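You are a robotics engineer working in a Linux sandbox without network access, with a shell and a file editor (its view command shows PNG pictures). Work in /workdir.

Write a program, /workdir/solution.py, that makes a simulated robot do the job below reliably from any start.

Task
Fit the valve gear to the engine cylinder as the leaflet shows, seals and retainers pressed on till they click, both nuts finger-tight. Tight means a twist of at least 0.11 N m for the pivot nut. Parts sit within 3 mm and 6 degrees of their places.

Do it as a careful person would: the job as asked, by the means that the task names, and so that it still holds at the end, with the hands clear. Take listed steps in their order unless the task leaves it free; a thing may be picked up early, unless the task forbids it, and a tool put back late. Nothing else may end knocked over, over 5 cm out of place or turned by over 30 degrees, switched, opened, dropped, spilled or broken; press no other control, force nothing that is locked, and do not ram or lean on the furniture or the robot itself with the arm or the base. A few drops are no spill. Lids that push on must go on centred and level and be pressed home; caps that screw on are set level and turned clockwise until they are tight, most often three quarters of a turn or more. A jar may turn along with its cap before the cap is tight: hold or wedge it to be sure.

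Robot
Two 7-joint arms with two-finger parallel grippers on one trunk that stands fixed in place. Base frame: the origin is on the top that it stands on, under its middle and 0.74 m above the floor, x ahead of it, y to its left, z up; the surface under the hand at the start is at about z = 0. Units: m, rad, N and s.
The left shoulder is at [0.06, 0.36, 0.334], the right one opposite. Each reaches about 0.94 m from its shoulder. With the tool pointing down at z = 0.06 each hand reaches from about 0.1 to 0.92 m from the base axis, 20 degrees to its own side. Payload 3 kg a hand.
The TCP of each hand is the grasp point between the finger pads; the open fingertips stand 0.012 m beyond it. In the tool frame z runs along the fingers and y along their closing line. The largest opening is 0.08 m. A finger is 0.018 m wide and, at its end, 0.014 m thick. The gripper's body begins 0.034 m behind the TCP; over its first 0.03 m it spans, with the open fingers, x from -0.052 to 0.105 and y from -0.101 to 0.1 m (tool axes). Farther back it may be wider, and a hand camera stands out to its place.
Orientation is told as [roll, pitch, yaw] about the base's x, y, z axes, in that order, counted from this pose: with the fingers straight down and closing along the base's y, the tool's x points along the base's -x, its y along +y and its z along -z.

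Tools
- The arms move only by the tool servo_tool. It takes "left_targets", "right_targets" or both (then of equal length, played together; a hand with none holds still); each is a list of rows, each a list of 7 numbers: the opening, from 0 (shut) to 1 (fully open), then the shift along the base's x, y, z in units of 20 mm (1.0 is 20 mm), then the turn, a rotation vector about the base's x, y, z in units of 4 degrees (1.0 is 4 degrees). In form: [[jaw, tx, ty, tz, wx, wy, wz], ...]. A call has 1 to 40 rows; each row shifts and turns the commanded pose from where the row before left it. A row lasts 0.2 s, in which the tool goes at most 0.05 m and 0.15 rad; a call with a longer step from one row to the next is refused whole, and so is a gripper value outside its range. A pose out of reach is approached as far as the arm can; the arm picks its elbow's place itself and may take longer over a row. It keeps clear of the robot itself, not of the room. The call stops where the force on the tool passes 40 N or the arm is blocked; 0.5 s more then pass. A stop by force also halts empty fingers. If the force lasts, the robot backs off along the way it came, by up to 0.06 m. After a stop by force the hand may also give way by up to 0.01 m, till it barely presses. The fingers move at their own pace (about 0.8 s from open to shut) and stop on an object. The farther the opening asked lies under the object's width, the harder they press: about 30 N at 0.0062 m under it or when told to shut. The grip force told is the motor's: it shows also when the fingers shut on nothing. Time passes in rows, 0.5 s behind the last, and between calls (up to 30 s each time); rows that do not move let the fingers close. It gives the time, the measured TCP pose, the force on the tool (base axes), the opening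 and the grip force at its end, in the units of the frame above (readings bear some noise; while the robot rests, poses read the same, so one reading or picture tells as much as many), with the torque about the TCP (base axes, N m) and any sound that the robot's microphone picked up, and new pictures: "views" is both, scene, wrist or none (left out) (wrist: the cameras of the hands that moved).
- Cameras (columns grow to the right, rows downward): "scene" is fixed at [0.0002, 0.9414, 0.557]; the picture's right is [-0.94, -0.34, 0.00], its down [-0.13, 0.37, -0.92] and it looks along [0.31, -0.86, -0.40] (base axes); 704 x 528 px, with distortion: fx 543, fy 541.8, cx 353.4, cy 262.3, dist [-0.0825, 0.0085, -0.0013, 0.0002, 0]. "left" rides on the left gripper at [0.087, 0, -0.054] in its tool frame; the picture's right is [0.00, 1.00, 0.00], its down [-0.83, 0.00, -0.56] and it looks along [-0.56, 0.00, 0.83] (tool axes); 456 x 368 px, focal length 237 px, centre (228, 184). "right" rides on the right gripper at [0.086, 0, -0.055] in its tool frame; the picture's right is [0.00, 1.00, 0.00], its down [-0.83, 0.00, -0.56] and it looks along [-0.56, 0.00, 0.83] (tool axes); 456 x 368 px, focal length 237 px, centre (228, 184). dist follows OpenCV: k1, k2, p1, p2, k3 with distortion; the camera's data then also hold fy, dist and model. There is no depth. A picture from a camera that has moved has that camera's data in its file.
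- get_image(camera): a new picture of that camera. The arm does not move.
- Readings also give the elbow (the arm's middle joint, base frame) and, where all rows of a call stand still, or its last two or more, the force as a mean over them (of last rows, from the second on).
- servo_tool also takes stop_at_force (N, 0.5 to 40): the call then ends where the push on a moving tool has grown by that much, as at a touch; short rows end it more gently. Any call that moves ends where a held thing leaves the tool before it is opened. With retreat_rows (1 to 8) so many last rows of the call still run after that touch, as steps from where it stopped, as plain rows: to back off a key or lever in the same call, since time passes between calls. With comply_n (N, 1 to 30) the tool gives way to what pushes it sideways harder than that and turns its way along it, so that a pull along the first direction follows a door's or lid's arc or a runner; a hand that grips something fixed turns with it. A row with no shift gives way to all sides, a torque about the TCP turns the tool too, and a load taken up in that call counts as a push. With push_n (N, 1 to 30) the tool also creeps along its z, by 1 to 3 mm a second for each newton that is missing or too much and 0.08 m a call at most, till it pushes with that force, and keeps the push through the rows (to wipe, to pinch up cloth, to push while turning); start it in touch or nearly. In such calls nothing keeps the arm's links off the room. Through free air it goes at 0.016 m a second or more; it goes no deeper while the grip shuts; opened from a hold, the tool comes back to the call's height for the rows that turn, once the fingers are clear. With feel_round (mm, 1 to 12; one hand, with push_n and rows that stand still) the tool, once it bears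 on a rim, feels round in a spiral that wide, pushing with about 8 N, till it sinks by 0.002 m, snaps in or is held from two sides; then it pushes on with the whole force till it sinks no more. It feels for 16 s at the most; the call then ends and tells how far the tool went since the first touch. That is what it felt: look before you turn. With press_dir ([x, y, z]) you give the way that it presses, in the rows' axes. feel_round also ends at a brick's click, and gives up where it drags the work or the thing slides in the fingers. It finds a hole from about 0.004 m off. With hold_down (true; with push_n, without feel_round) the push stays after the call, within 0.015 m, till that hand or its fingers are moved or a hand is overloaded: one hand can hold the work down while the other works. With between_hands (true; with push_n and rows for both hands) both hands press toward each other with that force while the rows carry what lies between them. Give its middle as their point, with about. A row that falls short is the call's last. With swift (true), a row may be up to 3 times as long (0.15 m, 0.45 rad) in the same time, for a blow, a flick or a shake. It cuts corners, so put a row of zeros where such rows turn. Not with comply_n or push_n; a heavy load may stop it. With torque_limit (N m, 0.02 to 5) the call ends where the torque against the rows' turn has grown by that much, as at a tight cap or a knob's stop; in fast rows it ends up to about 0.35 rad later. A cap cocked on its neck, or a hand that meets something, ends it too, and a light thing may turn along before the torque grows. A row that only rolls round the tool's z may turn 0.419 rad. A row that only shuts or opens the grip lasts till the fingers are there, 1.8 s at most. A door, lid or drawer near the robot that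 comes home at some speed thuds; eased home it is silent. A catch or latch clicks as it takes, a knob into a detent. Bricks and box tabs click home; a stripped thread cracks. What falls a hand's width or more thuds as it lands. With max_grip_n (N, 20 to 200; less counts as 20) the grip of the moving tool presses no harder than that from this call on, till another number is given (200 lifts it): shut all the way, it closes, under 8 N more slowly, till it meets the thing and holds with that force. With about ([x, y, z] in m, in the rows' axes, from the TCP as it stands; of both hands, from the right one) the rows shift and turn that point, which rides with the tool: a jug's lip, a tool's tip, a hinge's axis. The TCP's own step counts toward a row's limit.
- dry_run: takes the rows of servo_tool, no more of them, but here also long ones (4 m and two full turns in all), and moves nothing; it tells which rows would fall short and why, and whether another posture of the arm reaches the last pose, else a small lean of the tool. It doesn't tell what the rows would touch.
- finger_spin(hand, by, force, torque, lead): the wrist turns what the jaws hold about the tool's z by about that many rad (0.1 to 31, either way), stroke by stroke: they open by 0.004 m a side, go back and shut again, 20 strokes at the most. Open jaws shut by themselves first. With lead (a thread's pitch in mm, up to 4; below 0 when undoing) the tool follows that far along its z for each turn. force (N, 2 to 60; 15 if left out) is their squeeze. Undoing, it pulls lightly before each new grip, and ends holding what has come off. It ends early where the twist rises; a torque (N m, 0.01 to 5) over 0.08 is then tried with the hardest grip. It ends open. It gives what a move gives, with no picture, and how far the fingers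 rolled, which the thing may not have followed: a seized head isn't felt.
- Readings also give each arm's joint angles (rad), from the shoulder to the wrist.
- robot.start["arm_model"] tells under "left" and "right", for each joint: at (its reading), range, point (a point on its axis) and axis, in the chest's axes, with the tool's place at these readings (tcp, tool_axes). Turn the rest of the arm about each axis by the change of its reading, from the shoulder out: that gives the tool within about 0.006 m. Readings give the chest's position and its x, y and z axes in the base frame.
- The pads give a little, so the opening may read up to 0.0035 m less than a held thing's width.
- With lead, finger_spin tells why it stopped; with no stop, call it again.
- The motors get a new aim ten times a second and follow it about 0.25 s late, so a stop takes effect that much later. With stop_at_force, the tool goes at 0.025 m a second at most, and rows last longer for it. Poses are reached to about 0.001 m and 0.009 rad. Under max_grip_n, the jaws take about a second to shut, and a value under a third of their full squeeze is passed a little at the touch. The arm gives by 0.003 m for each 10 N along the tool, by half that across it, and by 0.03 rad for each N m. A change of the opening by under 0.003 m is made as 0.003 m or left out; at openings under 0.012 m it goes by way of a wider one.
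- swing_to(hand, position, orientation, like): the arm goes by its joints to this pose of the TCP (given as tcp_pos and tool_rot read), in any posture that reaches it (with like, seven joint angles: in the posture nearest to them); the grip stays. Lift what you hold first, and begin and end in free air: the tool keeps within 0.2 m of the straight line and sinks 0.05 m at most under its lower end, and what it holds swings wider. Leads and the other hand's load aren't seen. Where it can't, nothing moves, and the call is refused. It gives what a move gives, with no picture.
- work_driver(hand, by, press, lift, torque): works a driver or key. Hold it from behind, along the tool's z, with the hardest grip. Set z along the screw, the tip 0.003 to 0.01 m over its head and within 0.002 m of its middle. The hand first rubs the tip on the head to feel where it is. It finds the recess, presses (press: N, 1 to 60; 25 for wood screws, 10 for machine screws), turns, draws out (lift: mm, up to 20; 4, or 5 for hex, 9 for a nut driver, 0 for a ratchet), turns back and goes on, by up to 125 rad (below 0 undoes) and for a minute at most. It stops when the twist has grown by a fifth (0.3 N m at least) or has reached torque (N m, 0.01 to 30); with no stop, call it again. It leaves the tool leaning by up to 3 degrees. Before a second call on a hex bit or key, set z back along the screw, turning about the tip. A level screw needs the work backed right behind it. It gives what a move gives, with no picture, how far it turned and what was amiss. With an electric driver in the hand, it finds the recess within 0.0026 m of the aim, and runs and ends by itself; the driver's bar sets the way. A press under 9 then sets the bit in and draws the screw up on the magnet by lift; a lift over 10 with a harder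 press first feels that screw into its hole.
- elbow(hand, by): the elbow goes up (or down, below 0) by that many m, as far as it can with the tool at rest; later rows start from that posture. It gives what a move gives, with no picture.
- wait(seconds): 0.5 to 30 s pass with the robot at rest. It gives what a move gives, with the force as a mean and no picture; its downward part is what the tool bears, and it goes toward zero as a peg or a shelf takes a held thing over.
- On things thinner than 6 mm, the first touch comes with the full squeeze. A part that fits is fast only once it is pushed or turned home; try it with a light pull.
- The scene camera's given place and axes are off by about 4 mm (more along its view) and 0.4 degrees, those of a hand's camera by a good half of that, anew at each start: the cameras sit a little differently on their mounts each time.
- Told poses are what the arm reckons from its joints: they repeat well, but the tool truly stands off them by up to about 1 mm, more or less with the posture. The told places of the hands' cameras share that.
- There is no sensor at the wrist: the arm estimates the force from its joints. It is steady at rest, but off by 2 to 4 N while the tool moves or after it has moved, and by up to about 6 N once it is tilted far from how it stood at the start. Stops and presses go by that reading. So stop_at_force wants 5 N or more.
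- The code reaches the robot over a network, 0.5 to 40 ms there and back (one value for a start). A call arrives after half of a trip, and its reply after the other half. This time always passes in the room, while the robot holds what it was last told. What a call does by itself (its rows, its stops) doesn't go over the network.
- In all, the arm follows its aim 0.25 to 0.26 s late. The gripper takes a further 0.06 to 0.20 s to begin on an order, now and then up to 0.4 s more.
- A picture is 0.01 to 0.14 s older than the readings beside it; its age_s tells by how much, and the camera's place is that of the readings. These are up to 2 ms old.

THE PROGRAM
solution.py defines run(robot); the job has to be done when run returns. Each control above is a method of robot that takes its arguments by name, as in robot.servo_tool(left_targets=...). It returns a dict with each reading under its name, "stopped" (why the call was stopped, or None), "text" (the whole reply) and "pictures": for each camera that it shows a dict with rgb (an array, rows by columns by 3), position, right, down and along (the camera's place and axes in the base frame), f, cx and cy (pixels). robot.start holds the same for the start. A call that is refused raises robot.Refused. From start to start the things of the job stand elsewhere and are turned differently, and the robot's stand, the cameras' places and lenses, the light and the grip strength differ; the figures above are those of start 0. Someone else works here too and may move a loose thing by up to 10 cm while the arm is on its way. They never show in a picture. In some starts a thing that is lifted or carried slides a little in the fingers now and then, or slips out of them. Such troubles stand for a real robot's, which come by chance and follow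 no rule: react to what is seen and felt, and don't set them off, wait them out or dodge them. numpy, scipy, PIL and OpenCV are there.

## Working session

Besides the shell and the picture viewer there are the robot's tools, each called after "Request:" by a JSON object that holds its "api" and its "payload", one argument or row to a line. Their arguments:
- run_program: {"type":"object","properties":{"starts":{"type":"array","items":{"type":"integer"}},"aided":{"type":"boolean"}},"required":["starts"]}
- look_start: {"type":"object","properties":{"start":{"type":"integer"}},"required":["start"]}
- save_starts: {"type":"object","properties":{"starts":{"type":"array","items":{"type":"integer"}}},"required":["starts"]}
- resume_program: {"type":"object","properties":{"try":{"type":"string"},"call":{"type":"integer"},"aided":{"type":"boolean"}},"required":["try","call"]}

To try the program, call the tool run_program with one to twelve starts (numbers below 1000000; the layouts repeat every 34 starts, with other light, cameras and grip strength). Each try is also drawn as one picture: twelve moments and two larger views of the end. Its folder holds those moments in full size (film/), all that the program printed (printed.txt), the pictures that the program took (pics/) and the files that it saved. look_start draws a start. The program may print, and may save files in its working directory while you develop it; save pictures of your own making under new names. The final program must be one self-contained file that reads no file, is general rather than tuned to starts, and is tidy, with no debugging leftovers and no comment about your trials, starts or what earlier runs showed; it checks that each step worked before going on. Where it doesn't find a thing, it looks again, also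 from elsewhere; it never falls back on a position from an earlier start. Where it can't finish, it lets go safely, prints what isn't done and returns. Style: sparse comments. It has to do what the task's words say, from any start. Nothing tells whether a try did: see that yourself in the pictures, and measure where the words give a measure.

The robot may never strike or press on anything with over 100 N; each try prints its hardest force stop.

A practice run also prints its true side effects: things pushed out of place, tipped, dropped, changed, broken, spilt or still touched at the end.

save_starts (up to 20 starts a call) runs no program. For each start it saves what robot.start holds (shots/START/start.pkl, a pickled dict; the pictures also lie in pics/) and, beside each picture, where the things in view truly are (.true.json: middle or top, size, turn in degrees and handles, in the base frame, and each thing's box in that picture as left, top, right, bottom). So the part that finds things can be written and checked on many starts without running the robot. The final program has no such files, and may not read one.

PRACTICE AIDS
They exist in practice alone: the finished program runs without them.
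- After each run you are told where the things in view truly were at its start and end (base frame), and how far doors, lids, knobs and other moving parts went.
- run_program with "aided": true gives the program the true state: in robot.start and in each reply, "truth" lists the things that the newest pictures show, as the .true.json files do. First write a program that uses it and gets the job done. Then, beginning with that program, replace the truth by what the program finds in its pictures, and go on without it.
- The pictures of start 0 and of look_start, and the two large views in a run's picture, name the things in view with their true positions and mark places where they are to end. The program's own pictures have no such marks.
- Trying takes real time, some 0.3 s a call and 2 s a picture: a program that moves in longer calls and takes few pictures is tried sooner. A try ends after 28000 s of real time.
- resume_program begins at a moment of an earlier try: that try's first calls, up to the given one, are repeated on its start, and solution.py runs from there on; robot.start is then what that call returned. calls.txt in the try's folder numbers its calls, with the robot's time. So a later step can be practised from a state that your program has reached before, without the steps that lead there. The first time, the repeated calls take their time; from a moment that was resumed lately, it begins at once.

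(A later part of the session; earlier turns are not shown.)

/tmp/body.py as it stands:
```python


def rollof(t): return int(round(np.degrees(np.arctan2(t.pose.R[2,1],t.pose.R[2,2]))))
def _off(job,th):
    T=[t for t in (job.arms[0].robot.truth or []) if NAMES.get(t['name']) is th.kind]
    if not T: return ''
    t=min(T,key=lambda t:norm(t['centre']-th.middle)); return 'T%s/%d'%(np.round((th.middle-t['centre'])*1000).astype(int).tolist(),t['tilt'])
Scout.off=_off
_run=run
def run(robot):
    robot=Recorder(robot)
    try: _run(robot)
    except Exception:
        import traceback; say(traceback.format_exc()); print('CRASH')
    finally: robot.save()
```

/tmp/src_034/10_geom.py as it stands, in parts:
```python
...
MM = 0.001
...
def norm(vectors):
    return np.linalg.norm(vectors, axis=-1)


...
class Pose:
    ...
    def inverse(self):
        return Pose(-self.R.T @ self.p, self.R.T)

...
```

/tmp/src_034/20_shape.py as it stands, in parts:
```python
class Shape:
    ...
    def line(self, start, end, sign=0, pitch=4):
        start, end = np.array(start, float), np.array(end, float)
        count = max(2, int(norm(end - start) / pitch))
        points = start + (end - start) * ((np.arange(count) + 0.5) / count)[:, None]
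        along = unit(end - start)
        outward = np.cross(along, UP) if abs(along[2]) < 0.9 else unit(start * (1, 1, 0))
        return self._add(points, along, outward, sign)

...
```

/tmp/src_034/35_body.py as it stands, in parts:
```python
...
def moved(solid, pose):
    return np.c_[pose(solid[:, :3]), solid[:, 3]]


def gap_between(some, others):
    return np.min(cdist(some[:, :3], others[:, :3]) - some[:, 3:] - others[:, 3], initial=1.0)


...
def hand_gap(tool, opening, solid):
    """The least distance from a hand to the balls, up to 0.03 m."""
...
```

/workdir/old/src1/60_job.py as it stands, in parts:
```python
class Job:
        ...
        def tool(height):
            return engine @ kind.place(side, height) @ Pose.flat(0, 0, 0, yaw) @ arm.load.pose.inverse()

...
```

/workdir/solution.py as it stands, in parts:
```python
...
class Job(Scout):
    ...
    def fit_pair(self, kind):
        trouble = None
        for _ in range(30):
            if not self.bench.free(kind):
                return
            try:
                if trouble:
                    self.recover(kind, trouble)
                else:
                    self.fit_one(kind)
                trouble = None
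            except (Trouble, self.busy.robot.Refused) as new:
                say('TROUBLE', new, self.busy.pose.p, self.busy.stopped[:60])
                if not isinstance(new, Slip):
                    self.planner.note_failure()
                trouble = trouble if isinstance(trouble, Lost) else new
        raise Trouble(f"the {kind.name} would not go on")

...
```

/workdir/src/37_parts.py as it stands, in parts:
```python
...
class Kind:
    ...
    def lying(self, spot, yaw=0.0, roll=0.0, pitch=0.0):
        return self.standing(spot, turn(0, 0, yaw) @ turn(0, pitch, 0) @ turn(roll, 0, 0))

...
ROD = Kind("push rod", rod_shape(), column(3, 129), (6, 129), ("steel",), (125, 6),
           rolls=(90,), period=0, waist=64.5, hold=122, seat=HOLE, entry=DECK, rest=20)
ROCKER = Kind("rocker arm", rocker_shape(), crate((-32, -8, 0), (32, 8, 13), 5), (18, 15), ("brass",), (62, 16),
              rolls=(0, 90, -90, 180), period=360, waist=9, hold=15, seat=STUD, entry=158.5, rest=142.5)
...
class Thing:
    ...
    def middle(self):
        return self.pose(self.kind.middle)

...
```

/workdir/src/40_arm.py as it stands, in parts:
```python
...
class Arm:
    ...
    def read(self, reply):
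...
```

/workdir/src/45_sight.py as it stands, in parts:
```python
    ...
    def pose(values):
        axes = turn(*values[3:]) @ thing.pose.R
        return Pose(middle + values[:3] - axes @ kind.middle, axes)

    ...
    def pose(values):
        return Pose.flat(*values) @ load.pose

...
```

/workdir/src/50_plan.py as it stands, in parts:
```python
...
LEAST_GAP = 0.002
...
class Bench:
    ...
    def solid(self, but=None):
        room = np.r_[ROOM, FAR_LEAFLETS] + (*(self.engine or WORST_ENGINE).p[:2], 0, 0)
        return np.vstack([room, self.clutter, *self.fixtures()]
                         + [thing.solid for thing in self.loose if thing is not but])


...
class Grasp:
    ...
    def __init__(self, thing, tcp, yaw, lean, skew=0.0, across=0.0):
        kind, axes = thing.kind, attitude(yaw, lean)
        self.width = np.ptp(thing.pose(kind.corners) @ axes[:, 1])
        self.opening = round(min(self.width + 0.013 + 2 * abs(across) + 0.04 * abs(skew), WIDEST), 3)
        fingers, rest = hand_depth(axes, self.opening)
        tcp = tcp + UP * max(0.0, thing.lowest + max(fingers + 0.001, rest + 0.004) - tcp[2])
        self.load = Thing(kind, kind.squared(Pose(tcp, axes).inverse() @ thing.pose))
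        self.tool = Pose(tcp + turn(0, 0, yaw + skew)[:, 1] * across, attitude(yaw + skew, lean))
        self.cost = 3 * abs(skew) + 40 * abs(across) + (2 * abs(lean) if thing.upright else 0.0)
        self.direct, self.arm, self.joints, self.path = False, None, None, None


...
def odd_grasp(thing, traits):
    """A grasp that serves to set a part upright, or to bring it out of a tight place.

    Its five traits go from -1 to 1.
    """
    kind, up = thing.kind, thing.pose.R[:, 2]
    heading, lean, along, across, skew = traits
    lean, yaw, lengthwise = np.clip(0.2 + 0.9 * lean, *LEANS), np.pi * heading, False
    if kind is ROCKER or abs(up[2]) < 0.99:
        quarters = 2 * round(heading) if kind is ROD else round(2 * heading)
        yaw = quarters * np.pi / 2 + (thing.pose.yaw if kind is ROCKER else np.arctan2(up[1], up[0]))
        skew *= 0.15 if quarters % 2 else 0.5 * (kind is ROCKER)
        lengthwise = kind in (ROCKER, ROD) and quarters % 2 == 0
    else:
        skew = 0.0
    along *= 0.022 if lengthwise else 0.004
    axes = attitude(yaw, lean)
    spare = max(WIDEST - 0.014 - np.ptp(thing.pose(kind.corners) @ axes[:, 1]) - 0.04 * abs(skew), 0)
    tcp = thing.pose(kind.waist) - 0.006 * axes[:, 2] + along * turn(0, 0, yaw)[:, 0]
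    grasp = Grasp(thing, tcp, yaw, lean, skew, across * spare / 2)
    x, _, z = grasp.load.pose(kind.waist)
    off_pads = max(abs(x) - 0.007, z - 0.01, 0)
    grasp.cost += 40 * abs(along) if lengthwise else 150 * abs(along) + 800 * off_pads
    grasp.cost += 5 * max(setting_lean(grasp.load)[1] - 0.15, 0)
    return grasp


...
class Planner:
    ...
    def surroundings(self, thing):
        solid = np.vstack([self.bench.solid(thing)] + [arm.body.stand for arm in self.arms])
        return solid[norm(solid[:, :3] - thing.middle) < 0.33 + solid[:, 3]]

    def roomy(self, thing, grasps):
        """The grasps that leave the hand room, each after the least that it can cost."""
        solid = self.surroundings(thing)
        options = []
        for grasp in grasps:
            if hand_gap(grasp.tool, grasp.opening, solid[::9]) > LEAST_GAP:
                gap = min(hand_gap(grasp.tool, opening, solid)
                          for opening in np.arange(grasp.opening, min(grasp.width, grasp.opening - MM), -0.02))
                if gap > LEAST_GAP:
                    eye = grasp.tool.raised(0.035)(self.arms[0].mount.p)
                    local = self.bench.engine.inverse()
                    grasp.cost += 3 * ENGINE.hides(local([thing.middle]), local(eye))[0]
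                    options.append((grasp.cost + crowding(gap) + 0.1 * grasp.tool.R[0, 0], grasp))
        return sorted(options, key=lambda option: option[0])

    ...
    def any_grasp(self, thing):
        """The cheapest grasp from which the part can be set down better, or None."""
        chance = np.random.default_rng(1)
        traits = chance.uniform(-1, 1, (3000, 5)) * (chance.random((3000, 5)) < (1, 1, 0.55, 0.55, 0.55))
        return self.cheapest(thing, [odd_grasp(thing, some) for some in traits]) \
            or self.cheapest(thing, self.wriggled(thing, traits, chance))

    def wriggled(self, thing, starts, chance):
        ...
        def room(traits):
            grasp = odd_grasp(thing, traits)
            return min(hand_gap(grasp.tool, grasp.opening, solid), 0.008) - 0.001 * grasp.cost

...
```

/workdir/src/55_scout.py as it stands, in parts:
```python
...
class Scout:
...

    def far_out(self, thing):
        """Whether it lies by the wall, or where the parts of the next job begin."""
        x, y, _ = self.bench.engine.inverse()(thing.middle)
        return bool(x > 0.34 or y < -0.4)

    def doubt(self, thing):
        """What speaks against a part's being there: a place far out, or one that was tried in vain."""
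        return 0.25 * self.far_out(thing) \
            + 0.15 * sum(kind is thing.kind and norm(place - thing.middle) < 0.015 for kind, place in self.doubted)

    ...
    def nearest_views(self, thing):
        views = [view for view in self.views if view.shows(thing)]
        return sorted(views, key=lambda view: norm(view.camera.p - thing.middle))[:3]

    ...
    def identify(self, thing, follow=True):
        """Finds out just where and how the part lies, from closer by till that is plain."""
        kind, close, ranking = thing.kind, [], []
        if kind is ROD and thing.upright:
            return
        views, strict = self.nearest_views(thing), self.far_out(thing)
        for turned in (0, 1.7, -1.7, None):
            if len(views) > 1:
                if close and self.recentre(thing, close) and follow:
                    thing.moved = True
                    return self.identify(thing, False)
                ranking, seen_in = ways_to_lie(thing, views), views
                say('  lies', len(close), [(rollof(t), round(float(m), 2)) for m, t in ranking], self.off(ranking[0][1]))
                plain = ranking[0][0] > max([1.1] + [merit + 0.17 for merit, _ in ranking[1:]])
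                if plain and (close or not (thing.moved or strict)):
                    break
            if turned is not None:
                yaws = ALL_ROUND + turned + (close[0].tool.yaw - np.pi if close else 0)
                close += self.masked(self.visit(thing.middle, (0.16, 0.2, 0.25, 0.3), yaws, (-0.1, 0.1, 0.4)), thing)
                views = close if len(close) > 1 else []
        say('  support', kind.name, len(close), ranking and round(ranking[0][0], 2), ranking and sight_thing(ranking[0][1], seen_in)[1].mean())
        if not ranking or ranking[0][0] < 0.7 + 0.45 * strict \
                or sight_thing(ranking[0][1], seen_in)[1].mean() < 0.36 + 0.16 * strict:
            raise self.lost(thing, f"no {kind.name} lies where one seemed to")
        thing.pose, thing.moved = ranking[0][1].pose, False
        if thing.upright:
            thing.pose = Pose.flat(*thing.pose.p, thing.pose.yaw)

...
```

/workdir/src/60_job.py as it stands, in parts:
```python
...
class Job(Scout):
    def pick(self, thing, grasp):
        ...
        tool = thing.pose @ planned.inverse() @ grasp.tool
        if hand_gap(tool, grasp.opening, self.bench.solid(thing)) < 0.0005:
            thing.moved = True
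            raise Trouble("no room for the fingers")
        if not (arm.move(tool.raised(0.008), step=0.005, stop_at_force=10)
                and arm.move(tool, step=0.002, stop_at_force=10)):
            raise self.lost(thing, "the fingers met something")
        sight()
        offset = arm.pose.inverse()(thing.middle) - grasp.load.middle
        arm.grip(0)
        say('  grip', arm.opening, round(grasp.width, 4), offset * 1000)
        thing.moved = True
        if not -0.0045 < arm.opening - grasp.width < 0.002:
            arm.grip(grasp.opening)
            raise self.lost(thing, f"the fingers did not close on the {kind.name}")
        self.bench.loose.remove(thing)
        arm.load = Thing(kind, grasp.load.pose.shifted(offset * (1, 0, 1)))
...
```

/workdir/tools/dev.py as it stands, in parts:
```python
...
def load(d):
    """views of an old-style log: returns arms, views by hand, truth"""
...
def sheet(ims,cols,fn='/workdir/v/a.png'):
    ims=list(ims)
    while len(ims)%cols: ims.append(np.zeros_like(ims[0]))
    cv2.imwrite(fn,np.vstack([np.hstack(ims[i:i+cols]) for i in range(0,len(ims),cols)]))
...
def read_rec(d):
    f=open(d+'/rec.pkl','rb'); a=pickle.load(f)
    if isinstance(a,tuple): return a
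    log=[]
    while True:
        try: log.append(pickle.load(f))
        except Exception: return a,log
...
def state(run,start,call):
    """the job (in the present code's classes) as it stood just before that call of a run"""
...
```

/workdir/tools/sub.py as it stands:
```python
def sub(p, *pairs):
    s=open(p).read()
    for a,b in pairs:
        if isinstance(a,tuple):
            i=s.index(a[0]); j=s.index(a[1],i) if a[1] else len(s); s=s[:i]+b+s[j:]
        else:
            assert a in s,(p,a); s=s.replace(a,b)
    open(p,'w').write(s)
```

Request:
{"api": "run_program", "payload": {
  "starts": [216,217,220,221,225,227,229,230],
  "aided": true
}}

```text
start 216: the program ran to its end; ended at 1965 s after 1038 calls; force stops 0; side effects: none; picture: runs/036_start216/film.png
truly, at the start (base frame, m): valve spring middle [0.411, 0.258, 0.017], turned 106.0 degrees; push rod middle [0.42, -0.046, 0.071], turned -90.0 degrees; rocker arm middle [0.572, -0.07, 0.007], turned 20.0 degrees; valve spring middle [0.334, 0.28, 0.017], turned -56.0 degrees; push rod middle [0.42, -0.094, 0.071], turned -90.0 degrees; rocker arm middle [0.189, 0.191, 0.007], turned -93.0 degrees; valve stem seal middle [0.288, 0.274, 0.006], turned -54.0 degrees; spring retainer middle [0.337, 0.021, 0.005], turned 65.0 degrees; pivot nut middle [0.345, -0.098, 0.008], turned -94.0 degrees; valve stem seal middle [0.161, -0.004, 0.006], turned 77.0 degrees; spring retainer middle [0.516, 0.031, 0.005], turned 157.0 degrees; pivot nut middle [0.481, -0.16, 0.008], turned -54.0 degrees; leaflet middle [0.597, 0.317, 0.133], turned -100.0 degrees
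truly, at the end (base frame, m): valve spring middle [0.366, 0.108, 0.122], turned 91.0 degrees; push rod middle [0.315, 0.151, 0.085], turned -136.0 degrees; rocker arm middle [0.339, 0.109, 0.15], turned -90.0 degrees; valve spring middle [0.366, 0.151, 0.122], turned 34.0 degrees; push rod middle [0.315, 0.109, 0.085], turned -90.0 degrees; rocker arm middle [0.34, 0.151, 0.15], turned -90.0 degrees; pivot nut middle [0.34, 0.151, 0.162], turned -166.0 degrees; valve stem seal middle [0.366, 0.109, 0.117], turned 123.0 degrees; spring retainer middle [0.366, 0.109, 0.139], turned 66.0 degrees; pivot nut middle [0.34, 0.109, 0.162], turned 13.0 degrees; gear cover middle [0.395, -0.8, 0.023], turned -90.0 degrees; cluster gear middle [0.265, -0.76, 0.016], turned -90.0 degrees; leaflet middle [0.624, -0.6, 0.133], turned -90.0 degrees; gear case middle [0.295, -0.6, 0.036], turned -90.0 degrees

start 217: the program ran to its end; ended at 3173 s after 1661 calls; force stops 1, the hardest at 40 N; side effects: none; picture: runs/036_start217/film.png
truly, at the start (base frame, m): valve spring middle [0.428, 0.221, 0.017], turned -104.0 degrees; push rod middle [0.42, -0.096, 0.071], turned -90.0 degrees; rocker arm middle [0.33, -0.115, 0.007], turned -125.0 degrees; valve spring middle [0.25, 0.224, 0.017], turned 159.0 degrees; push rod middle [0.42, -0.144, 0.071], turned -90.0 degrees; rocker arm middle [0.185, -0.18, 0.007], turned -123.0 degrees; valve stem seal middle [0.269, -0.103, 0.006], turned -24.0 degrees; pivot nut middle [0.193, 0.116, 0.008], turned -107.0 degrees; valve stem seal middle [0.331, 0.209, 0.006], turned 134.0 degrees; spring retainer middle [0.355, 0.376, 0.005], turned -127.0 degrees; pivot nut middle [0.24, 0.026, 0.008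], turned 19.0 degrees; leaflet middle [0.605, 0.172, 0.133], turned -89.0 degrees
truly, at the end (base frame, m): valve spring middle [0.366, 0.058, 0.122], turned -117.0 degrees; push rod middle [0.316, 0.059, 0.085], turned -90.0 degrees; rocker arm middle [0.339, 0.059, 0.15], turned -90.0 degrees; valve spring middle [0.366, 0.101, 0.122], turned -45.0 degrees; push rod middle [0.315, 0.101, 0.085], turned 15.0 degrees; rocker arm middle [0.339, 0.101, 0.15], turned -90.0 degrees; valve stem seal middle [0.366, 0.101, 0.117], turned -50.0 degrees; spring retainer middle [0.366, 0.101, 0.139], turned 49.0 degrees; pivot nut middle [0.34, 0.059, 0.162], turned -55.0 degrees; spring retainer middle [0.366, 0.059, 0.139], turned -134.0 degrees; pivot nut middle [0.34, 0.101, 0.162], turned -4.0 degrees; gear cover middle [0.395, -0.85, 0.023], turned -90.0 degrees; cluster gear middle [0.265, -0.81, 0.016], turned -90.0 degrees; leaflet middle [0.624, -0.65, 0.133], turned -90.0 degrees; gear case middle [0.295, -0.65, 0.036], turned -90.0 degrees

start 220: the program ran to its end; ended at 2469 s after 1224 calls; force stops 0; side effects: none; picture: runs/036_start220/film.png
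truly, at the start (base frame, m): valve spring middle [0.372, 0.389, 0.017], turned -91.0 degrees; push rod middle [0.42, 0.104, 0.071], turned -90.0 degrees; rocker arm middle [0.44, 0.41, 0.007], turned 28.0 degrees; valve spring middle [0.244, 0.394, 0.017], turned 168.0 degrees; push rod middle [0.42, 0.056, 0.071], turned -90.0 degrees; rocker arm middle [0.287, 0.129, 0.007], turned -155.0 degrees; valve stem seal middle [0.371, 0.52, 0.006], turned -72.0 degrees; spring retainer middle [0.304, 0.426, 0.005], turned -10.0 degrees; valve stem seal middle [0.235, 0.265, 0.006], turned 25.0 degrees; spring retainer middle [0.449, 0.292, 0.005], turned 41.0 degrees; pivot nut middle [0.319, -0.083, 0.008], turned 63.0 degrees; leaflet middle [0.629, 0.384, 0.133], turned -89.0 degrees; input shaft middle [0.425, -0.175, 0.052], turned -90.0 degrees; dowel pin middle [0.372, -0.175, 0.023], turned -90.0 degrees; idler shaft middle [0.425, -0.235, 0.033], turned -90.0 degrees
truly, at the end (base frame, m): valve spring middle [0.366, 0.259, 0.122], turned 42.0 degrees; push rod middle [0.315, 0.3, 0.085], turned 105.0 degrees; rocker arm middle [0.34, 0.301, 0.15], turned -89.0 degrees; valve spring middle [0.366, 0.302, 0.122], turned 57.0 degrees; push rod middle [0.315, 0.259, 0.085], turned -90.0 degrees; rocker arm middle [0.34, 0.259, 0.15], turned -90.0 degrees; spring retainer middle [0.366, 0.301, 0.139], turned 169.0 degrees; pivot nut middle [0.34, 0.301, 0.162], turned 73.0 degrees; valve stem seal middle [0.366, 0.301, 0.117], turned 76.0 degrees; pivot nut middle [0.34, 0.259, 0.162], turned 13.0 degrees; gear cover middle [0.395, -0.65, 0.023], turned -90.0 degrees; clogged filter middle [0.29, -1.01, 0.023], turned -90.0 degrees; cluster gear middle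 [0.265, -0.61, 0.016], turned -90.0 degrees

start 221: the program ran to its end; ended at 2490 s after 1464 calls; force stops 0; side effects: none; picture: runs/036_start221/film.png
truly, at the start (base frame, m): valve spring middle [0.361, 0.205, 0.017], turned 106.0 degrees; push rod middle [0.37, -0.096, 0.071], turned -90.0 degrees; rocker arm middle [0.331, -0.264, 0.007], turned -165.0 degrees; valve spring middle [0.25, 0.346, 0.017], turned -143.0 degrees; push rod middle [0.37, -0.144, 0.071], turned -90.0 degrees; rocker arm middle [0.209, -0.123, 0.007], turned -76.0 degrees; valve stem seal middle [0.314, 0.232, 0.006], turned 118.0 degrees; spring retainer middle [0.253, 0.191, 0.005], turned 75.0 degrees; pivot nut middle [0.298, -0.173, 0.008], turned -94.0 degrees; valve stem seal middle [0.352, -0.024, 0.006], turned -172.0 degrees; spring retainer middle [0.384, 0.103, 0.005], turned 16.0 degrees; pivot nut middle [0.192, 0.007, 0.008], turned 72.0 degrees; leaflet middle [0.576, 0.23, 0.133], turned -88.0 degrees
truly, at the end (base frame, m): valve spring middle [0.315, 0.101, 0.122], turned -164.0 degrees; push rod middle [0.678, -0.193, 0.003], turned -17.0 degrees; rocker arm middle [0.331, -0.264, 0.007], turned -165.0 degrees; valve spring middle [0.316, 0.059, 0.122], turned 82.0 degrees; push rod middle [0.265, 0.059, 0.085], turned -90.0 degrees; rocker arm middle [0.209, -0.123, 0.007], turned -76.0 degrees; spring retainer middle [0.316, 0.059, 0.139], turned 178.0 degrees; pivot nut middle [0.298, -0.173, 0.008], turned -94.0 degrees; spring retainer middle [0.316, 0.101, 0.139], turned 17.0 degrees; pivot nut middle [0.192, 0.007, 0.008], turned 72.0 degrees; gear cover middle [0.345, -0.85, 0.023], turned -90.0 degrees;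 leaflet middle [0.574, -0.65, 0.133], turned -90.0 degrees; gear case middle [0.245, -0.65, 0.036], turned -90.0 degrees
Stopped: the push rod would not go on
Not done: 1 x push rod
Not done: 2 x rocker arm
Not done: 2 x nut

start 225: the program ran to its end; ended at 2758 s after 1481 calls; force stops 0; side effects: none; picture: runs/036_start225/film.png
truly, at the start (base frame, m): valve spring middle [0.382, 0.369, 0.017], turned -96.0 degrees; push rod middle [0.42, -0.046, 0.071], turned -90.0 degrees; rocker arm middle [0.467, 0.151, 0.007], turned -61.0 degrees; valve spring middle [0.229, 0.318, 0.017], turned -44.0 degrees; push rod middle [0.42, -0.094, 0.071], turned -90.0 degrees; rocker arm middle [0.287, -0.1, 0.007], turned 27.0 degrees; valve stem seal middle [0.43, 0.365, 0.006], turned 68.0 degrees; spring retainer middle [0.221, 0.206, 0.005], turned 35.0 degrees; pivot nut middle [0.206, 0.0, 0.008], turned 175.0 degrees; spring retainer middle [0.213, 0.092, 0.005], turned -101.0 degrees; pivot nut middle [0.421, -0.216, 0.008], turned -23.0 degrees; leaflet middle [0.633, 0.158, 0.133], turned -91.0 degrees
truly, at the end (base frame, m): 
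Stopped: the push rod would not go on
Not done: 1 x push rod
Not done: 2 x rocker arm
Not done: 2 x nut

start 227: the program ran to its end; ended at 2240 s after 1170 calls; force stops 1, the hardest at 40 N; side effects: none; picture: runs/036_start227/film.png
truly, at the start (base frame, m): valve spring middle [0.421, 0.038, 0.017], turned -9.0 degrees; push rod middle [0.37, -0.096, 0.071], turned -90.0 degrees; rocker arm middle [0.358, 0.276, 0.007], turned 6.0 degrees; valve spring middle [0.411, 0.302, 0.017], turned 26.0 degrees; push rod middle [0.37, -0.144, 0.071], turned -90.0 degrees; valve stem seal middle [0.428, -0.004, 0.006], turned -137.0 degrees; spring retainer middle [0.169, 0.127, 0.005], turned 50.0 degrees; pivot nut middle [0.405, 0.107, 0.008], turned -79.0 degrees; valve stem seal middle [0.418, 0.169, 0.006], turned -72.0 degrees; spring retainer middle [0.185, 0.292, 0.005], turned 105.0 degrees; pivot nut middle [0.203, -0.07, 0.008], turned -54.0 degrees; leaflet middle [0.574, 0.18, 0.133], turned -90.0 degrees
truly, at the end (base frame, m): valve spring middle [0.316, 0.102, 0.122], turned 17.0 degrees; push rod middle [0.265, 0.059, 0.085], turned -90.0 degrees; rocker arm middle [0.29, 0.101, 0.15], turned -90.0 degrees; valve spring middle [0.315, 0.059, 0.122], turned 25.0 degrees; push rod middle [0.265, 0.101, 0.085], turned -120.0 degrees; rocker arm middle [0.288, 0.059, 0.15], turned -90.0 degrees; spring retainer middle [0.316, 0.101, 0.139], turned 106.0 degrees; pivot nut middle [0.29, 0.101, 0.162], turned 135.0 degrees; spring retainer middle [0.316, 0.059, 0.139], turned -163.0 degrees; pivot nut middle [0.29, 0.059, 0.162], turned 73.0 degrees; gear cover middle [0.345, -0.85, 0.023], turned -90.0 degrees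; leaflet middle [0.574, -0.65, 0.133], turned -90.0 degrees; gear case middle [0.245, -0.65, 0.036], turned -90.0 degrees

start 229: the program ran to its end; ended at 3188 s after 1571 calls; force stops 0; side effects: none; picture: runs/036_start229/film.png
truly, at the start (base frame, m): valve spring middle [0.317, 0.613, 0.017], turned -114.0 degrees; push rod middle [0.42, 0.204, 0.071], turned -90.0 degrees; rocker arm middle [0.227, 0.451, 0.007], turned 127.0 degrees; valve spring middle [0.464, 0.394, 0.017], turned -55.0 degrees; push rod middle [0.42, 0.156, 0.071], turned -90.0 degrees; valve stem seal middle [0.425, 0.515, 0.006], turned 56.0 degrees; spring retainer middle [0.256, 0.287, 0.005], turned -117.0 degrees; pivot nut middle [0.168, 0.48, 0.008], turned 108.0 degrees; valve stem seal middle [0.242, 0.57, 0.006], turned -18.0 degrees; spring retainer middle [0.427, 0.709, 0.005], turned 61.0 degrees; pivot nut middle [0.354, 0.261, 0.008], turned 114.0 degrees; leaflet middle [0.634, 0.48, 0.133], turned -90.0 degrees; input shaft middle [0.425, -0.075, 0.052], turned -90.0 degrees; dowel pin middle [0.372, -0.075, 0.023], turned -90.0 degrees; idler shaft middle [0.425, -0.135, 0.033], turned -90.0 degrees
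truly, at the end (base frame, m): valve spring middle [0.367, 0.358, 0.122], turned -144.0 degrees; push rod middle [0.315, 0.359, 0.085], turned -89.0 degrees; rocker arm middle [0.34, 0.401, 0.15], turned -90.0 degrees; valve spring middle [0.367, 0.401, 0.122], turned -179.0 degrees; push rod middle [0.315, 0.4, 0.085], turned -105.0 degrees; rocker arm middle [0.34, 0.359, 0.15], turned -91.0 degrees; valve stem seal middle [0.366, 0.401, 0.117], turned -112.0 degrees; spring retainer middle [0.366, 0.359, 0.139], turned 66.0 degrees; pivot nut middle [0.34, 0.401, 0.162], turned -108.0 degrees; spring retainer middle [0.366, 0.401, 0.139], turned 177.0 degrees; pivot nut middle [0.34, 0.359, 0.162], turned -106.0 degrees; clogged filter middle [0.29, -0.91, 0.023], turned -90.0 degrees; gear cover middle [0.395, -0.55, 0.023], turned -90.0 degrees

start 230: the program ran to its end; ended at 2444 s after 1220 calls; force stops 0; side effects: none; picture: runs/036_start230/film.png
truly, at the start (base frame, m): valve spring middle [0.278, 0.489, 0.017], turned -169.0 degrees; push rod middle [0.42, 0.004, 0.071], turned -90.0 degrees; rocker arm middle [0.365, 0.341, 0.007], turned 172.0 degrees; valve spring middle [0.441, 0.108, 0.017], turned 53.0 degrees; push rod middle [0.42, -0.044, 0.071], turned -90.0 degrees; rocker arm middle [0.441, 0.052, 0.007], turned -69.0 degrees; valve stem seal middle [0.246, 0.218, 0.006], turned -147.0 degrees; spring retainer middle [0.443, 0.195, 0.005], turned 136.0 degrees; pivot nut middle [0.337, -0.079, 0.008], turned 4.0 degrees; valve stem seal middle [0.212, -0.002, 0.006], turned 60.0 degrees; spring retainer middle [0.42, 0.287, 0.005], turned 85.0 degrees; pivot nut middle [0.178, 0.181, 0.008], turned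 -10.0 degrees; leaflet middle [0.617, 0.273, 0.133], turned -91.0 degrees; input shaft middle [0.425, -0.275, 0.052], turned -90.0 degrees; dowel pin middle [0.372, -0.275, 0.023], turned -90.0 degrees; idler shaft middle [0.425, -0.335, 0.033], turned -90.0 degrees
truly, at the end (base frame, m): valve spring middle [0.365, 0.201, 0.122], turned -68.0 degrees; push rod middle [0.47, 0.136, 0.003], turned 22.0 degrees; rocker arm middle [0.365, 0.341, 0.007], turned 172.0 degrees; valve spring middle [0.366, 0.159, 0.122], turned -17.0 degrees; push rod middle [0.315, 0.159, 0.085], turned -90.0 degrees; rocker arm middle [0.26, -0.02, 0.007], turned -155.0 degrees; valve stem seal middle [0.366, 0.201, 0.117], turned -84.0 degrees; spring retainer middle [0.366, 0.201, 0.139], turned 103.0 degrees; pivot nut middle [0.337, -0.079, 0.008], turned 4.0 degrees; spring retainer middle [0.366, 0.159, 0.139], turned -62.0 degrees; pivot nut middle [0.178, 0.181, 0.008], turned -10.0 degrees; gear cover middle [0.395, -0.75, 0.023], turned -90.0 degrees; cluster gear middle [0.265, -0.71, 0.016], turned -90.0 degrees; leaflet middle [0.624, -0.55, 0.133], turned -90.0 degrees; gear case middle [0.295, -0.55, 0.036], turned -90.0 degrees; clogged filter middle [0.29, -1.11, 0.023], turned -90.0 degrees
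Stopped: the push rod would not go on
Not done: 1 x push rod
Not done: 2 x rocker arm
Not done: 2 x nut
```

```bash
cd /workdir; for s in 221 225 230; do echo "=== $s"; n=$(grep -n "DROPPED push\|^push rod" runs/036_start$s/log.txt | head -1 | cut -d: -f1); tail -n +$n runs/036_start$s/log.txt | grep -v "holder\|rod end\|  see\|  load\|  engine" | sed "s/\[('roc.*'nut', [0-9.]*, '[^']*'), /[/" | cut -c1-130 | head -26; done
```

```text
=== 221
push rod -21 right True [  79.92 -176.76   70.95] 0 lean 0.00
  grip 0.0052 0.006 [-0.2  -0.37 -0.23]
   !! 529 servo_tool ['heard: thud']
DROPPED push rod [ 0.37 -0.09  0.33]
TROUBLE dropped on purpose [ 0.37 -0.09  0.33] 
survey 6 [('pus', 0.48, 'T[-272, 644, -68]/0'), ('pus', 0.86, 'T[-2, 1, 0]/0')] 421
survey 14 [('pus', 0.4, 'T[-5, -2, 0]/90'), ('pus', 0.86, 'T[-2, 1, 0]/0')] 1120
push rod -21 left True [  79.26 -223.64   71.32] 0 lean 0.00
  grip 0.0052 0.006 [0.19 0.17 0.16]
  held T[-2, 1, 0]/0
  in -6.8  
  down 6.3 
  home -0.1 stopped in row 10 (left hand): 
  lies 2 [(90, 0.89)] T[-3, 0, 0]/90
  lies 3 [(90, 0.88)] T[-3, 0, 0]/90
  support push rod 3 0.88 0.4613594908632636
TROUBLE no push rod lies where one seemed to [ 0.64 -0.18  0.23] 
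survey 6 [('pus', 0.49, 'T[-159, 441, -82]/0')] 453
survey 14 [('pus', 0.27, 'T[104, -155, -14]/0')] 1189
push rod 21 right True [  79.65 -176.16   71.13] 0 lean 0.00
TROUBLE the push rod is no longer there [ 0.37 -0.1   0.16] 
survey 6 [('pus', 0.4, 'T[-163, 441, -82]/0')] 824
survey 14 [('pus', 0.35, 'T[-136, 241, -82]/0')] 1112
  lies 2 [(131, 0.44)] T[-115, 253, -35]/0
  lies 3 [(90, 0.24)] T[-134, 282, -82]/0
  support push rod 3 0.24 0.13741536535835966
=== 225
push rod -21 right True [  80.16 -223.67   70.36] 0 lean 0.00
  grip 0.0053 0.006 [ 0.29 -0.21  0.27]
   !! 636 servo_tool ['heard: thud']
DROPPED push rod [0.38 0.02 0.33]
TROUBLE dropped on purpose [0.38 0.02 0.33] 
survey 6 [('pus', 0.56, 'T[0, -5, 1]/0'), ('pus', 0.67, 'T[38, 96, -68]/0')] 823
push rod -21 right True [  80.51 -180.32   71.76] 0 lean 0.00
  grip 0.0053 0.006 [ 0.11 -0.21  0.06]
  held T[-105, 154, 111]/0
  in -6.7  thud
  down 6.5 
  home 0.9 stopped in row 9 (right hand): thud
  lies 0 [(87, 0.96)] T[32, 102, -63]/0
  lies 2 [(90, 1.22)] T[33, 104, -68]/0
  support push rod 2 1.22 0.4845027295195874
push rod 21 left False [113.8  -71.93   3.32] 90 lean 0.05
  grip 0.0045 0.006 [ 0.46 16.44 -0.06]
   !! 718 servo_tool ['heard: thud']
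   !! 719 servo_tool ['heard: thud']
DROPPED push rod [0.44 0.08 0.33]
TROUBLE dropped on purpose [0.44 0.08 0.33] 
survey 6 [('pus', 0.62, 'T[9, 193, -68]/0')] 583
  lies 0 [(90, 1.07)] T[9, 194, -68]/0
  lies 2 [(90, 1.01)] T[9, 192, -68]/0
  lies 3 [(90, 0.83)] T[11, 193, -68]/0
  support push rod 3 0.83 0.6143639234680508
=== 230
push rod -21 right True [  79.45 -175.82   71.66] 0 lean 0.00
  grip 0.0052 0.006 [-0.09 -0.23  0.43]
   !! 634 servo_tool ['heard: thud']
DROPPED push rod [0.4  0.04 0.33]
TROUBLE dropped on purpose [0.4  0.04 0.33] 
survey 6 [('pus', 0.66, 'T[-1, -1, 0]/90'), ('pus', 0.93, 'T[0, 0, -1]/0')] 667
  lies 0 [(90, 1.16)] T[-1, 1, 0]/90
  lies 2 [(90, 0.91)] T[-1, -2, 0]/90
  lies 3 [(90, 0.93)] T[0, -1, -1]/90
  support push rod 3 0.93 0.3885656217432927
push rod -21 right True [  79.99 -223.75   70.65] 0 lean 0.00
  grip 0.0052 0.006 [-0.18  0.2   0.31]
  held T[2, 0, -1]/0
  in -7.0  thud
  down 6.4 
  home -0.2 stopped in row 13 (right hand) thud
  lies 0 [(90, 1.21)] T[1, -1, 0]/90
  support push rod 0 1.21 0.5245878553524699
  lies 0 [(0, 1.53), (0, 1.25), (90, 1.13), (180, 1.11), (-90, 1.09), (-180, 1.08), (-90, 1.04), (90, 1.01)] T[0, 0, 0]/0
  support rocker arm 0 1.53 0.6438031267854728
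rocker arm 21 left False [ 101.03 -127.2     7.45] 0 lean 0.19
  grip 0.0162 0.0181 [0.16 0.66 0.15]
  staged [260.24 -20.54   7.05] 0 T[0, -1, 0]/0
  lies 0 [(90, 1.2)] T[1, -1, 0]/90
  support push rod 0 1.2 0.5247158022449464
push rod 21 right False [145.92 -98.73   3.09] 90 lean 0.15
```

```bash
cd /workdir && for s in 225 230; do echo "=== $s"; n=$(grep -n "DROPPED push" runs/036_start$s/log.txt | tail -1 | cut -d: -f1); tail -n +$n runs/036_start$s/log.txt | grep -v "holder\|rod end\|  lies\|  load\|  engine" | sed "s/\[('roc.*'nut', [0-9.]*, '[^']*'), /[/" | cut -c1-150 | sed -n "$([ $s = 225 ] && echo 3,22 || echo 16,40)p"; done; python3 tools/sum.py 036 216 217 220 227 229 | grep -v "dropped on purpose" | cut -c1-130 | head -40
```

```text
=== 225
survey 6 [('pus', 0.62, 'T[9, 193, -68]/0')] 583
  support push rod 3 0.83 0.6143639234680508
  support rocker arm 0 1.38 0.5713235821211079
rocker arm 21 left False [127.41  21.9    8.09] 0 lean -0.01
  see [ 1.01 -1.25 -0.02] [0.92] 0.79 T[1, -1, 1]/0
  see [-0.06  0.07 -0.03] [0.92 0.81] 0.91 T[1, 0, 1]/0
  see [0.1  0.08 0.12] [0.9  0.79 0.68] 0.86 T[1, 0, 1]/0
  grip 0.0173 0.0181 [-0.38 -0.33  0.31]
  staged [418.28 330.21   7.44] 0 T[-49, 179, 0]/0
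  support push rod 3 0.85 0.6279896247076011
TROUBLE no push rod can be taken [0.44 0.14 0.22] 
survey 6 [('pus', 0.62, 'T[9, 193, -68]/0')] 604
  support push rod 3 0.67 0.38094120032969614
TROUBLE no push rod lies where one seemed to [0.44 0.14 0.22] 
survey 6 [('pus', 0.48, 'T[9, 193, -68]/0')] 1110
survey 14 [('pus', 0.49, 'T[9, 192, -68]/0')] 1855
  support push rod 3 0.76 0.5395118170106886
TROUBLE no push rod can be taken [0.44 0.14 0.22] 
survey 6 [('pus', 0.48, 'T[11, 190, -68]/0')] 486
survey 14 [('pus', 0.47, 'T[9, 193, -68]/0')] 1137
=== 230
  support push rod 3 0.95 0.4333137187170208
TROUBLE no push rod can be taken [0.46 0.13 0.22] 
survey 6 [('pus', 0.68, 'T[0, 1, 0]/90')] 804
  support push rod 3 0.94 0.5882837939791676
TROUBLE no push rod can be taken [0.48 0.15 0.22] 
survey 6 [('pus', 0.71, 'T[0, -1, 0]/90')] 650
  support push rod 3 0.88 0.5456516197478176
TROUBLE no push rod can be taken [0.47 0.14 0.22] 
survey 6 [('pus', 0.67, 'T[0, -1, 0]/90')] 701
  support push rod 3 0.86 0.6608293273598069
TROUBLE no push rod can be taken [0.47 0.14 0.22] 
survey 6 [('pus', 0.68, 'T[0, -1, 0]/90')] 683
  support push rod 3 0.91 0.5732996587669662
TROUBLE no push rod can be taken [0.46 0.14 0.22] 
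survey 6 [('pus', 0.7, 'T[0, 1, 0]/90')] 923
  support push rod 3 0.66 0.4732076323456482
TROUBLE no push rod lies where one seemed to [0.48 0.1  0.23] 
survey 6 [('pus', 0.53, 'T[0, -1, 0]/90')] 586
  support push rod 3 1.04 0.39192845540543164
TROUBLE no push rod can be taken [0.49 0.15 0.22] 
survey 6 [('pus', 0.52, 'T[0, 1, 0]/90')] 633
  support push rod 3 1.05 0.5096062221817892
TROUBLE no push rod can be taken [0.49 0.15 0.23] 
survey 6 [('pus', 0.52, 'T[0, 1, 0]/90')] 756
MEM 256 CPU 381
== 216 L12 1038 calls 1964.7 s surveys 12 staged 3 
   27 seal 21 ri | !! 94 ['heard: thud']
   71 spring 21  | !! 213 ['heard: thud']
   100 retainer - | !! 295 ['heard: thud']
   152 push rod - | !! 452 ['heard: thud']
   182 push rod 2 | !! 564 ['heard: thud, thud']
   191 push rod 2 | no push rod lies where one seemed to [ 0.34 -0.01  0.23]
   222 push rod 2 | feel 23.5
   249 rocker arm | !! 789 ['heard: thud']
   276 nut -21 ri | !! 863 ['heard: thud']
   314 nut 21 rig | !! 980 ['heard: thud']
== 217 L13 1660 calls 3172.8 s surveys 21 staged 9 
   13 seal -21 r | !! 64 ['heard: thud']
   38 seal -21 l | SLIP [ 0.27 -0.1   0.15]
   77 seal 21 le | !! 279 ['heard: thud']
   102 spring -21 | the spring is no longer there [0.25 0.22 0.07]
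   114 spring -21 | !! 399 ['heard: thud']
   144 spring 21  | !! 489 ['heard: thud']
   159 spring 21  | SLIP [0.31 0.17 0.18]
   186 spring 21  | feel 3.8
   237 push rod 2 | !! 745 ['heard: thud']
   271 push rod 2 | feel 26.4
   283 rocker arm | !! 915 ['heard: thud']
   297 rocker arm | SLIP [ 0.19 -0.19  0.21]
   310 rocker arm | SLIP [ 0.2  -0.23  0.12]
   321 rocker arm | the fingers did not close on the rocker arm [ 0.2  -0.28  0.02]
   360 rocker arm | !! 1212 ['stopped in row 8 (left hand): the force on the tool passed its limit at 40 N (the readings are from 
   390 rocker arm | no rocker arm can be taken [ 0.21 -0.28  0.22]
   394 rocker arm | no rocker arm can be taken [ 0.22 -0.32  0.23]
   414 rocker arm | !! 1428 ['heard: thud']
   467 nut 21 rig | !! 1570 ['heard: thud']
== 220 L16 1220 calls 2469.2 s surveys 9 staged 8 
   14 seal -21 r | !! 75 ['heard: thud']
   68 spring -21 | !! 246 ['heard: thud']
   91 spring -21 | the arm can't get there [0.53 0.3  0.35]
   116 spring 21  | !! 381 ['heard: thud']
   155 retainer - | !! 499 ['heard: thud']
   205 retainer 2 | !! 666 ['heard: thud']
   232 push rod - | !! 753 ['heard: thud']
   270 push rod 2 | the post is out of reach [0.41 0.57 0.33]
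```

```bash
cd /workdir && cp -r src /tmp/src_036 && cat > /tmp/e7.py <<'E'
exec(open('/workdir/tools/sub.py').read())
sub('src/50_plan.py',
("""        skew *= 0.15 if quarters % 2 else 0.5 * (kind is ROCKER)
""","""        skew *= 0.15 if quarters % 2 else {ROCKER: 0.5, ROD: 1.1}.get(kind, 0)
"""),
("""    along *= 0.022 if lengthwise else 0.004
""","""    along *= (0.056 if kind is ROD else 0.022) if lengthwise else 0.004
"""),
("""        solid = self.surroundings(thing)
        options = []
        for grasp in grasps:
            if hand_gap(grasp.tool, grasp.opening, solid[::9]) > LEAST_GAP:
""","""        solid, options = self.surroundings(thing), []
        close = solid[norm(solid[:, :3] - thing.middle) < 0.15 + solid[:, 3]]
        least = min(gap_between(thing.solid, close), 0.005) - MM
        for grasp in grasps:
            if thing.kind is ROD and gap_between(moved(grasp.load.solid, grasp.tool), close) < least:
                continue
            if hand_gap(grasp.tool, grasp.opening, solid[::9]) > LEAST_GAP:
"""))
sub('src/60_job.py',
("offset = arm.pose.inverse()(thing.middle) - grasp.load.middle","offset = arm.pose.inverse()(thing.middle) - grasp.tool.inverse()(planned(kind.middle))"))
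E
python3 /tmp/e7.py; for s in 221 225 230; do grep -n "!! [0-9]* servo_tool \['heard: thud" runs/036_start$s/log.txt | tail -1; done; cat > /tmp/t18.py <<'E'
exec(open('/workdir/tools/dev.py').read())
import time
for s,call in ((225,840),(230,900),(221,700)):
    job=state(36,s,call); E=job.bench.engine.p
    th=[t for t in job.bench.loose if t.kind is ROD][0]
    if s==221: th.pose=ROD.lying(np.array([.678,-.193,0]),th.pose.yaw if norm(th.middle-(.678,-.193,0))<.03 else 0,np.pi/2)
    print(s,(th.middle-E).round(3),th.pose.R[:,2],'leaflet',(job.bench.leaflet.p-E).round(3),[t.kind.name[:3] for t in job.bench.loose if gap_between(t.solid,th.solid)<.04])
    t=time.time(); g=job.planner.any_grasp(th)
    print('  ',round(time.time()-t),'s',g and (g.arm.name,(g.tool.p-E).round(3),'lean %.2f'%np.arcsin(g.tool.R[2,0]),'open',g.opening,'cost %.2f'%g.cost,'middle in hand',g.load.middle.round(3)))
E
OMP_NUM_THREADS=1 python3 /tmp/t18.py
```

```text
162:   !! 529 servo_tool ['heard: thud']
224:   !! 719 servo_tool ['heard: thud']
237:   !! 748 servo_tool ['heard: thud']
MEM 488 CPU 160
MEM 433 CPU 185
MEM 583 CPU 80
225 [0.09 0.02 0.  ] [-0.25  0.97  0.  ] leaflet [ 0.2   0.03 -0.  ] ['pus']
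   2 s ('left', array([ 0.1 , -0.04,  0.02]), 'lean 0.70', 'open', np.float64(0.019), 'cost 2.24', 'middle in hand', array([ 0.04, -0.  ,  0.05]))
230 [ 0.13 -0.04  0.  ] [-0.38  0.93 -0.  ] leaflet [0.18 0.09 0.  ] ['pus']
   8 s None
221 [ 0.39 -0.27  0.  ] [ 0. -1.  0.] leaflet [0.19 0.14 0.  ] ['pus']
   2 s None
```

```bash
cd /workdir && cat > /tmp/e8.py <<'E'
exec(open('/workdir/tools/sub.py').read())
sub('src/50_plan.py',
("""        solid, options = self.surroundings(thing), []
        close = solid[norm(solid[:, :3] - thing.middle) < 0.15 + solid[:, 3]]
        least = min(gap_between(thing.solid, close), 0.005) - MM
        for grasp in grasps:
            if thing.kind is ROD and gap_between(moved(grasp.load.solid, grasp.tool), close) < least:
                continue
            if hand_gap(grasp.tool, grasp.opening, solid[::9]) > LEAST_GAP:
""","""        solid, options = self.surroundings(thing), []
        for grasp in grasps:
            if hand_gap(grasp.tool, grasp.opening, solid[::9]) > LEAST_GAP and grasp.swing_gap(solid) > LEAST_GAP:
"""),
("""        self.direct, self.arm, self.joints, self.path = False, None, None, None
""","""        self.skew, self.direct, self.arm, self.joints, self.path = skew, False, None, None, None

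    def swing_gap(self, solid):
        \"\"\"The room left round a rod that the fingers have swung into line.\"\"\"
        if self.load.kind is not ROD or not self.skew:
            return 1.0
        return gap_between(moved(self.load.solid[::2], self.tool), solid[solid[:, 2] - solid[:, 3] < 0.02]) + 0.003
"""),
("""            return min(hand_gap(grasp.tool, grasp.opening, solid), 0.008) - 0.001 * grasp.cost""",
"""            return min(hand_gap(grasp.tool, grasp.opening, solid), grasp.swing_gap(solid), 0.008) - 0.001 * grasp.cost"""))
E
python3 /tmp/e8.py; OMP_NUM_THREADS=1 python3 /tmp/t18.py; grep -h "'pus" runs/036_start221/log.txt | grep -o "('pus', [0-9.]*, 'T\[[^]]*\]/90" | tr '\n' ' '; cat > /tmp/t19.py <<'E'
exec(open('/workdir/tools/dev.py').read())
st,log=read_rec('/workdir/runs/036_start221')
T=[t for n,k,o in log[530:700] for t in o.get('truth',[]) if t['name']=='push rod' and t['centre'][0]>.6]; print(T[-1])
P=[(i,o['pictures']) for i,(n,k,o) in enumerate(log) if 560<i<680 and o.get('pictures') and any(t['name']=='push rod' and t['centre'][0]>.6 for t in o.get('truth',[]))]
ims=[list(p.values())[0]['rgb'][:,:,::-1] for i,p in P[-3:]]; print([i for i,p in P]); sheet(ims,3)
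E
OMP_NUM_THREADS=1 python3 /tmp/t19.py
```

```text
225 [0.09 0.02 0.  ] [-0.25  0.97  0.  ] leaflet [ 0.2   0.03 -0.  ] ['pus']
   1 s ('left', array([ 0.1 , -0.03,  0.01]), 'lean 0.46', 'open', np.float64(0.034), 'cost 3.15', 'middle in hand', array([ 0.04, -0.  ,  0.04]))
230 [ 0.13 -0.04  0.  ] [-0.38  0.93 -0.  ] leaflet [0.18 0.09 0.  ] ['pus']
   8 s ('right', array([ 0.12, -0.06,  0.01]), 'lean 0.09', 'open', np.float64(0.079), 'cost 2.20', 'middle in hand', array([0.  , 0.  , 0.01]))
221 [ 0.39 -0.27  0.  ] [ 0. -1.  0.] leaflet [0.19 0.14 0.  ] ['pus']
   3 s None
('pus', 0.4, 'T[-5, -2, 0]/90 ('pus', 0.29, 'T[-5, -6, 0]/90 ('pus', 0.26, 'T[-72, -249, 0]/90 ('pus', 0.26, 'T[-200, -308, 0]/90 ('pus', 0.18, 'T[-113, -249, 0]/90 ('pus', 0.2, 'T[-198, -377, 0]/90 ('pus', 0.23, 'T[-143, -248, 0]/90 {'name': 'push rod', 'centre': [0.678, -0.193, 0.003], 'size': [0.006, 0.006, 0.129], 'yaw': -17.0, 'tilt': 90, 'foot_top_z': [-0.001, 0.007]}
[562, 564, 566, 571, 573, 575, 577, 579, 585, 588, 591, 593, 598, 600, 608, 615, 625, 630, 633, 638, 640, 642, 644, 646, 648, 650, 652, 658, 660, 662, 664, 666, 671, 673, 675, 677, 679]
```

View /workdir/v/a.png

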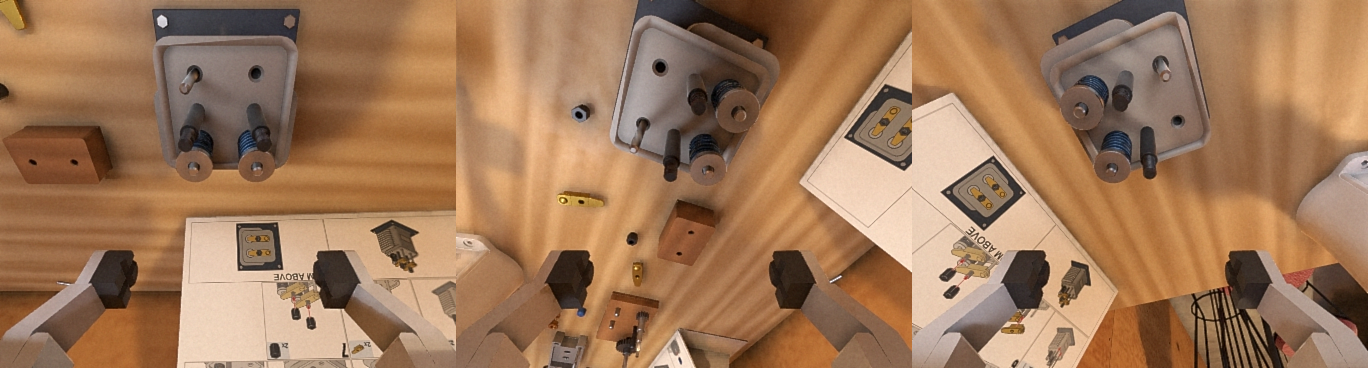

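```bash
cd /workdir && cat > /tmp/e9.py <<'E'
exec(open('/workdir/tools/sub.py').read())
sub('src/55_scout.py',
(("    def far_out(self, thing):","    def doubt("),'''    def next_door(self, thing):
        """Whether it lies where the parts of the next job begin."""
        return bool(self.bench.engine.inverse()(thing.middle)[1] < -0.4)

    def far_out(self, thing):
        return self.next_door(thing) or bool(self.bench.engine.inverse()(thing.middle)[0] > 0.34)

'''),
("views, strict = self.nearest_views(thing), self.far_out(thing)","views, strict = self.nearest_views(thing), self.next_door(thing)"))
sub('src/50_plan.py',
("""            return min(hand_gap(grasp.tool, grasp.opening, solid), grasp.swing_gap(solid), 0.008) - 0.001 * grasp.cost""",
"""            gap = min(hand_gap(grasp.tool, grasp.opening, solid), grasp.swing_gap(solid))
            return min(gap, 0.008) - 0.001 * grasp.cost"""))
E
python3 /tmp/e9.py; (cat tools/drop2.py; echo "
_fp=Job.fit_pair
Job.fit_pair=lambda job,kind: _fp(job,kind) if kind is ROD else None
"; cat tools/body.py) | sed 's/^_run=run/_run=drops(1.0)/; s/for _ in range(30):/for _ in range(12):/' > /tmp/drop.py; sh tools/mk.sh /tmp/drop.py; sed -i 's/for _ in range(30):/for _ in range(14):/' solution.py
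```

```text
(no output)
```

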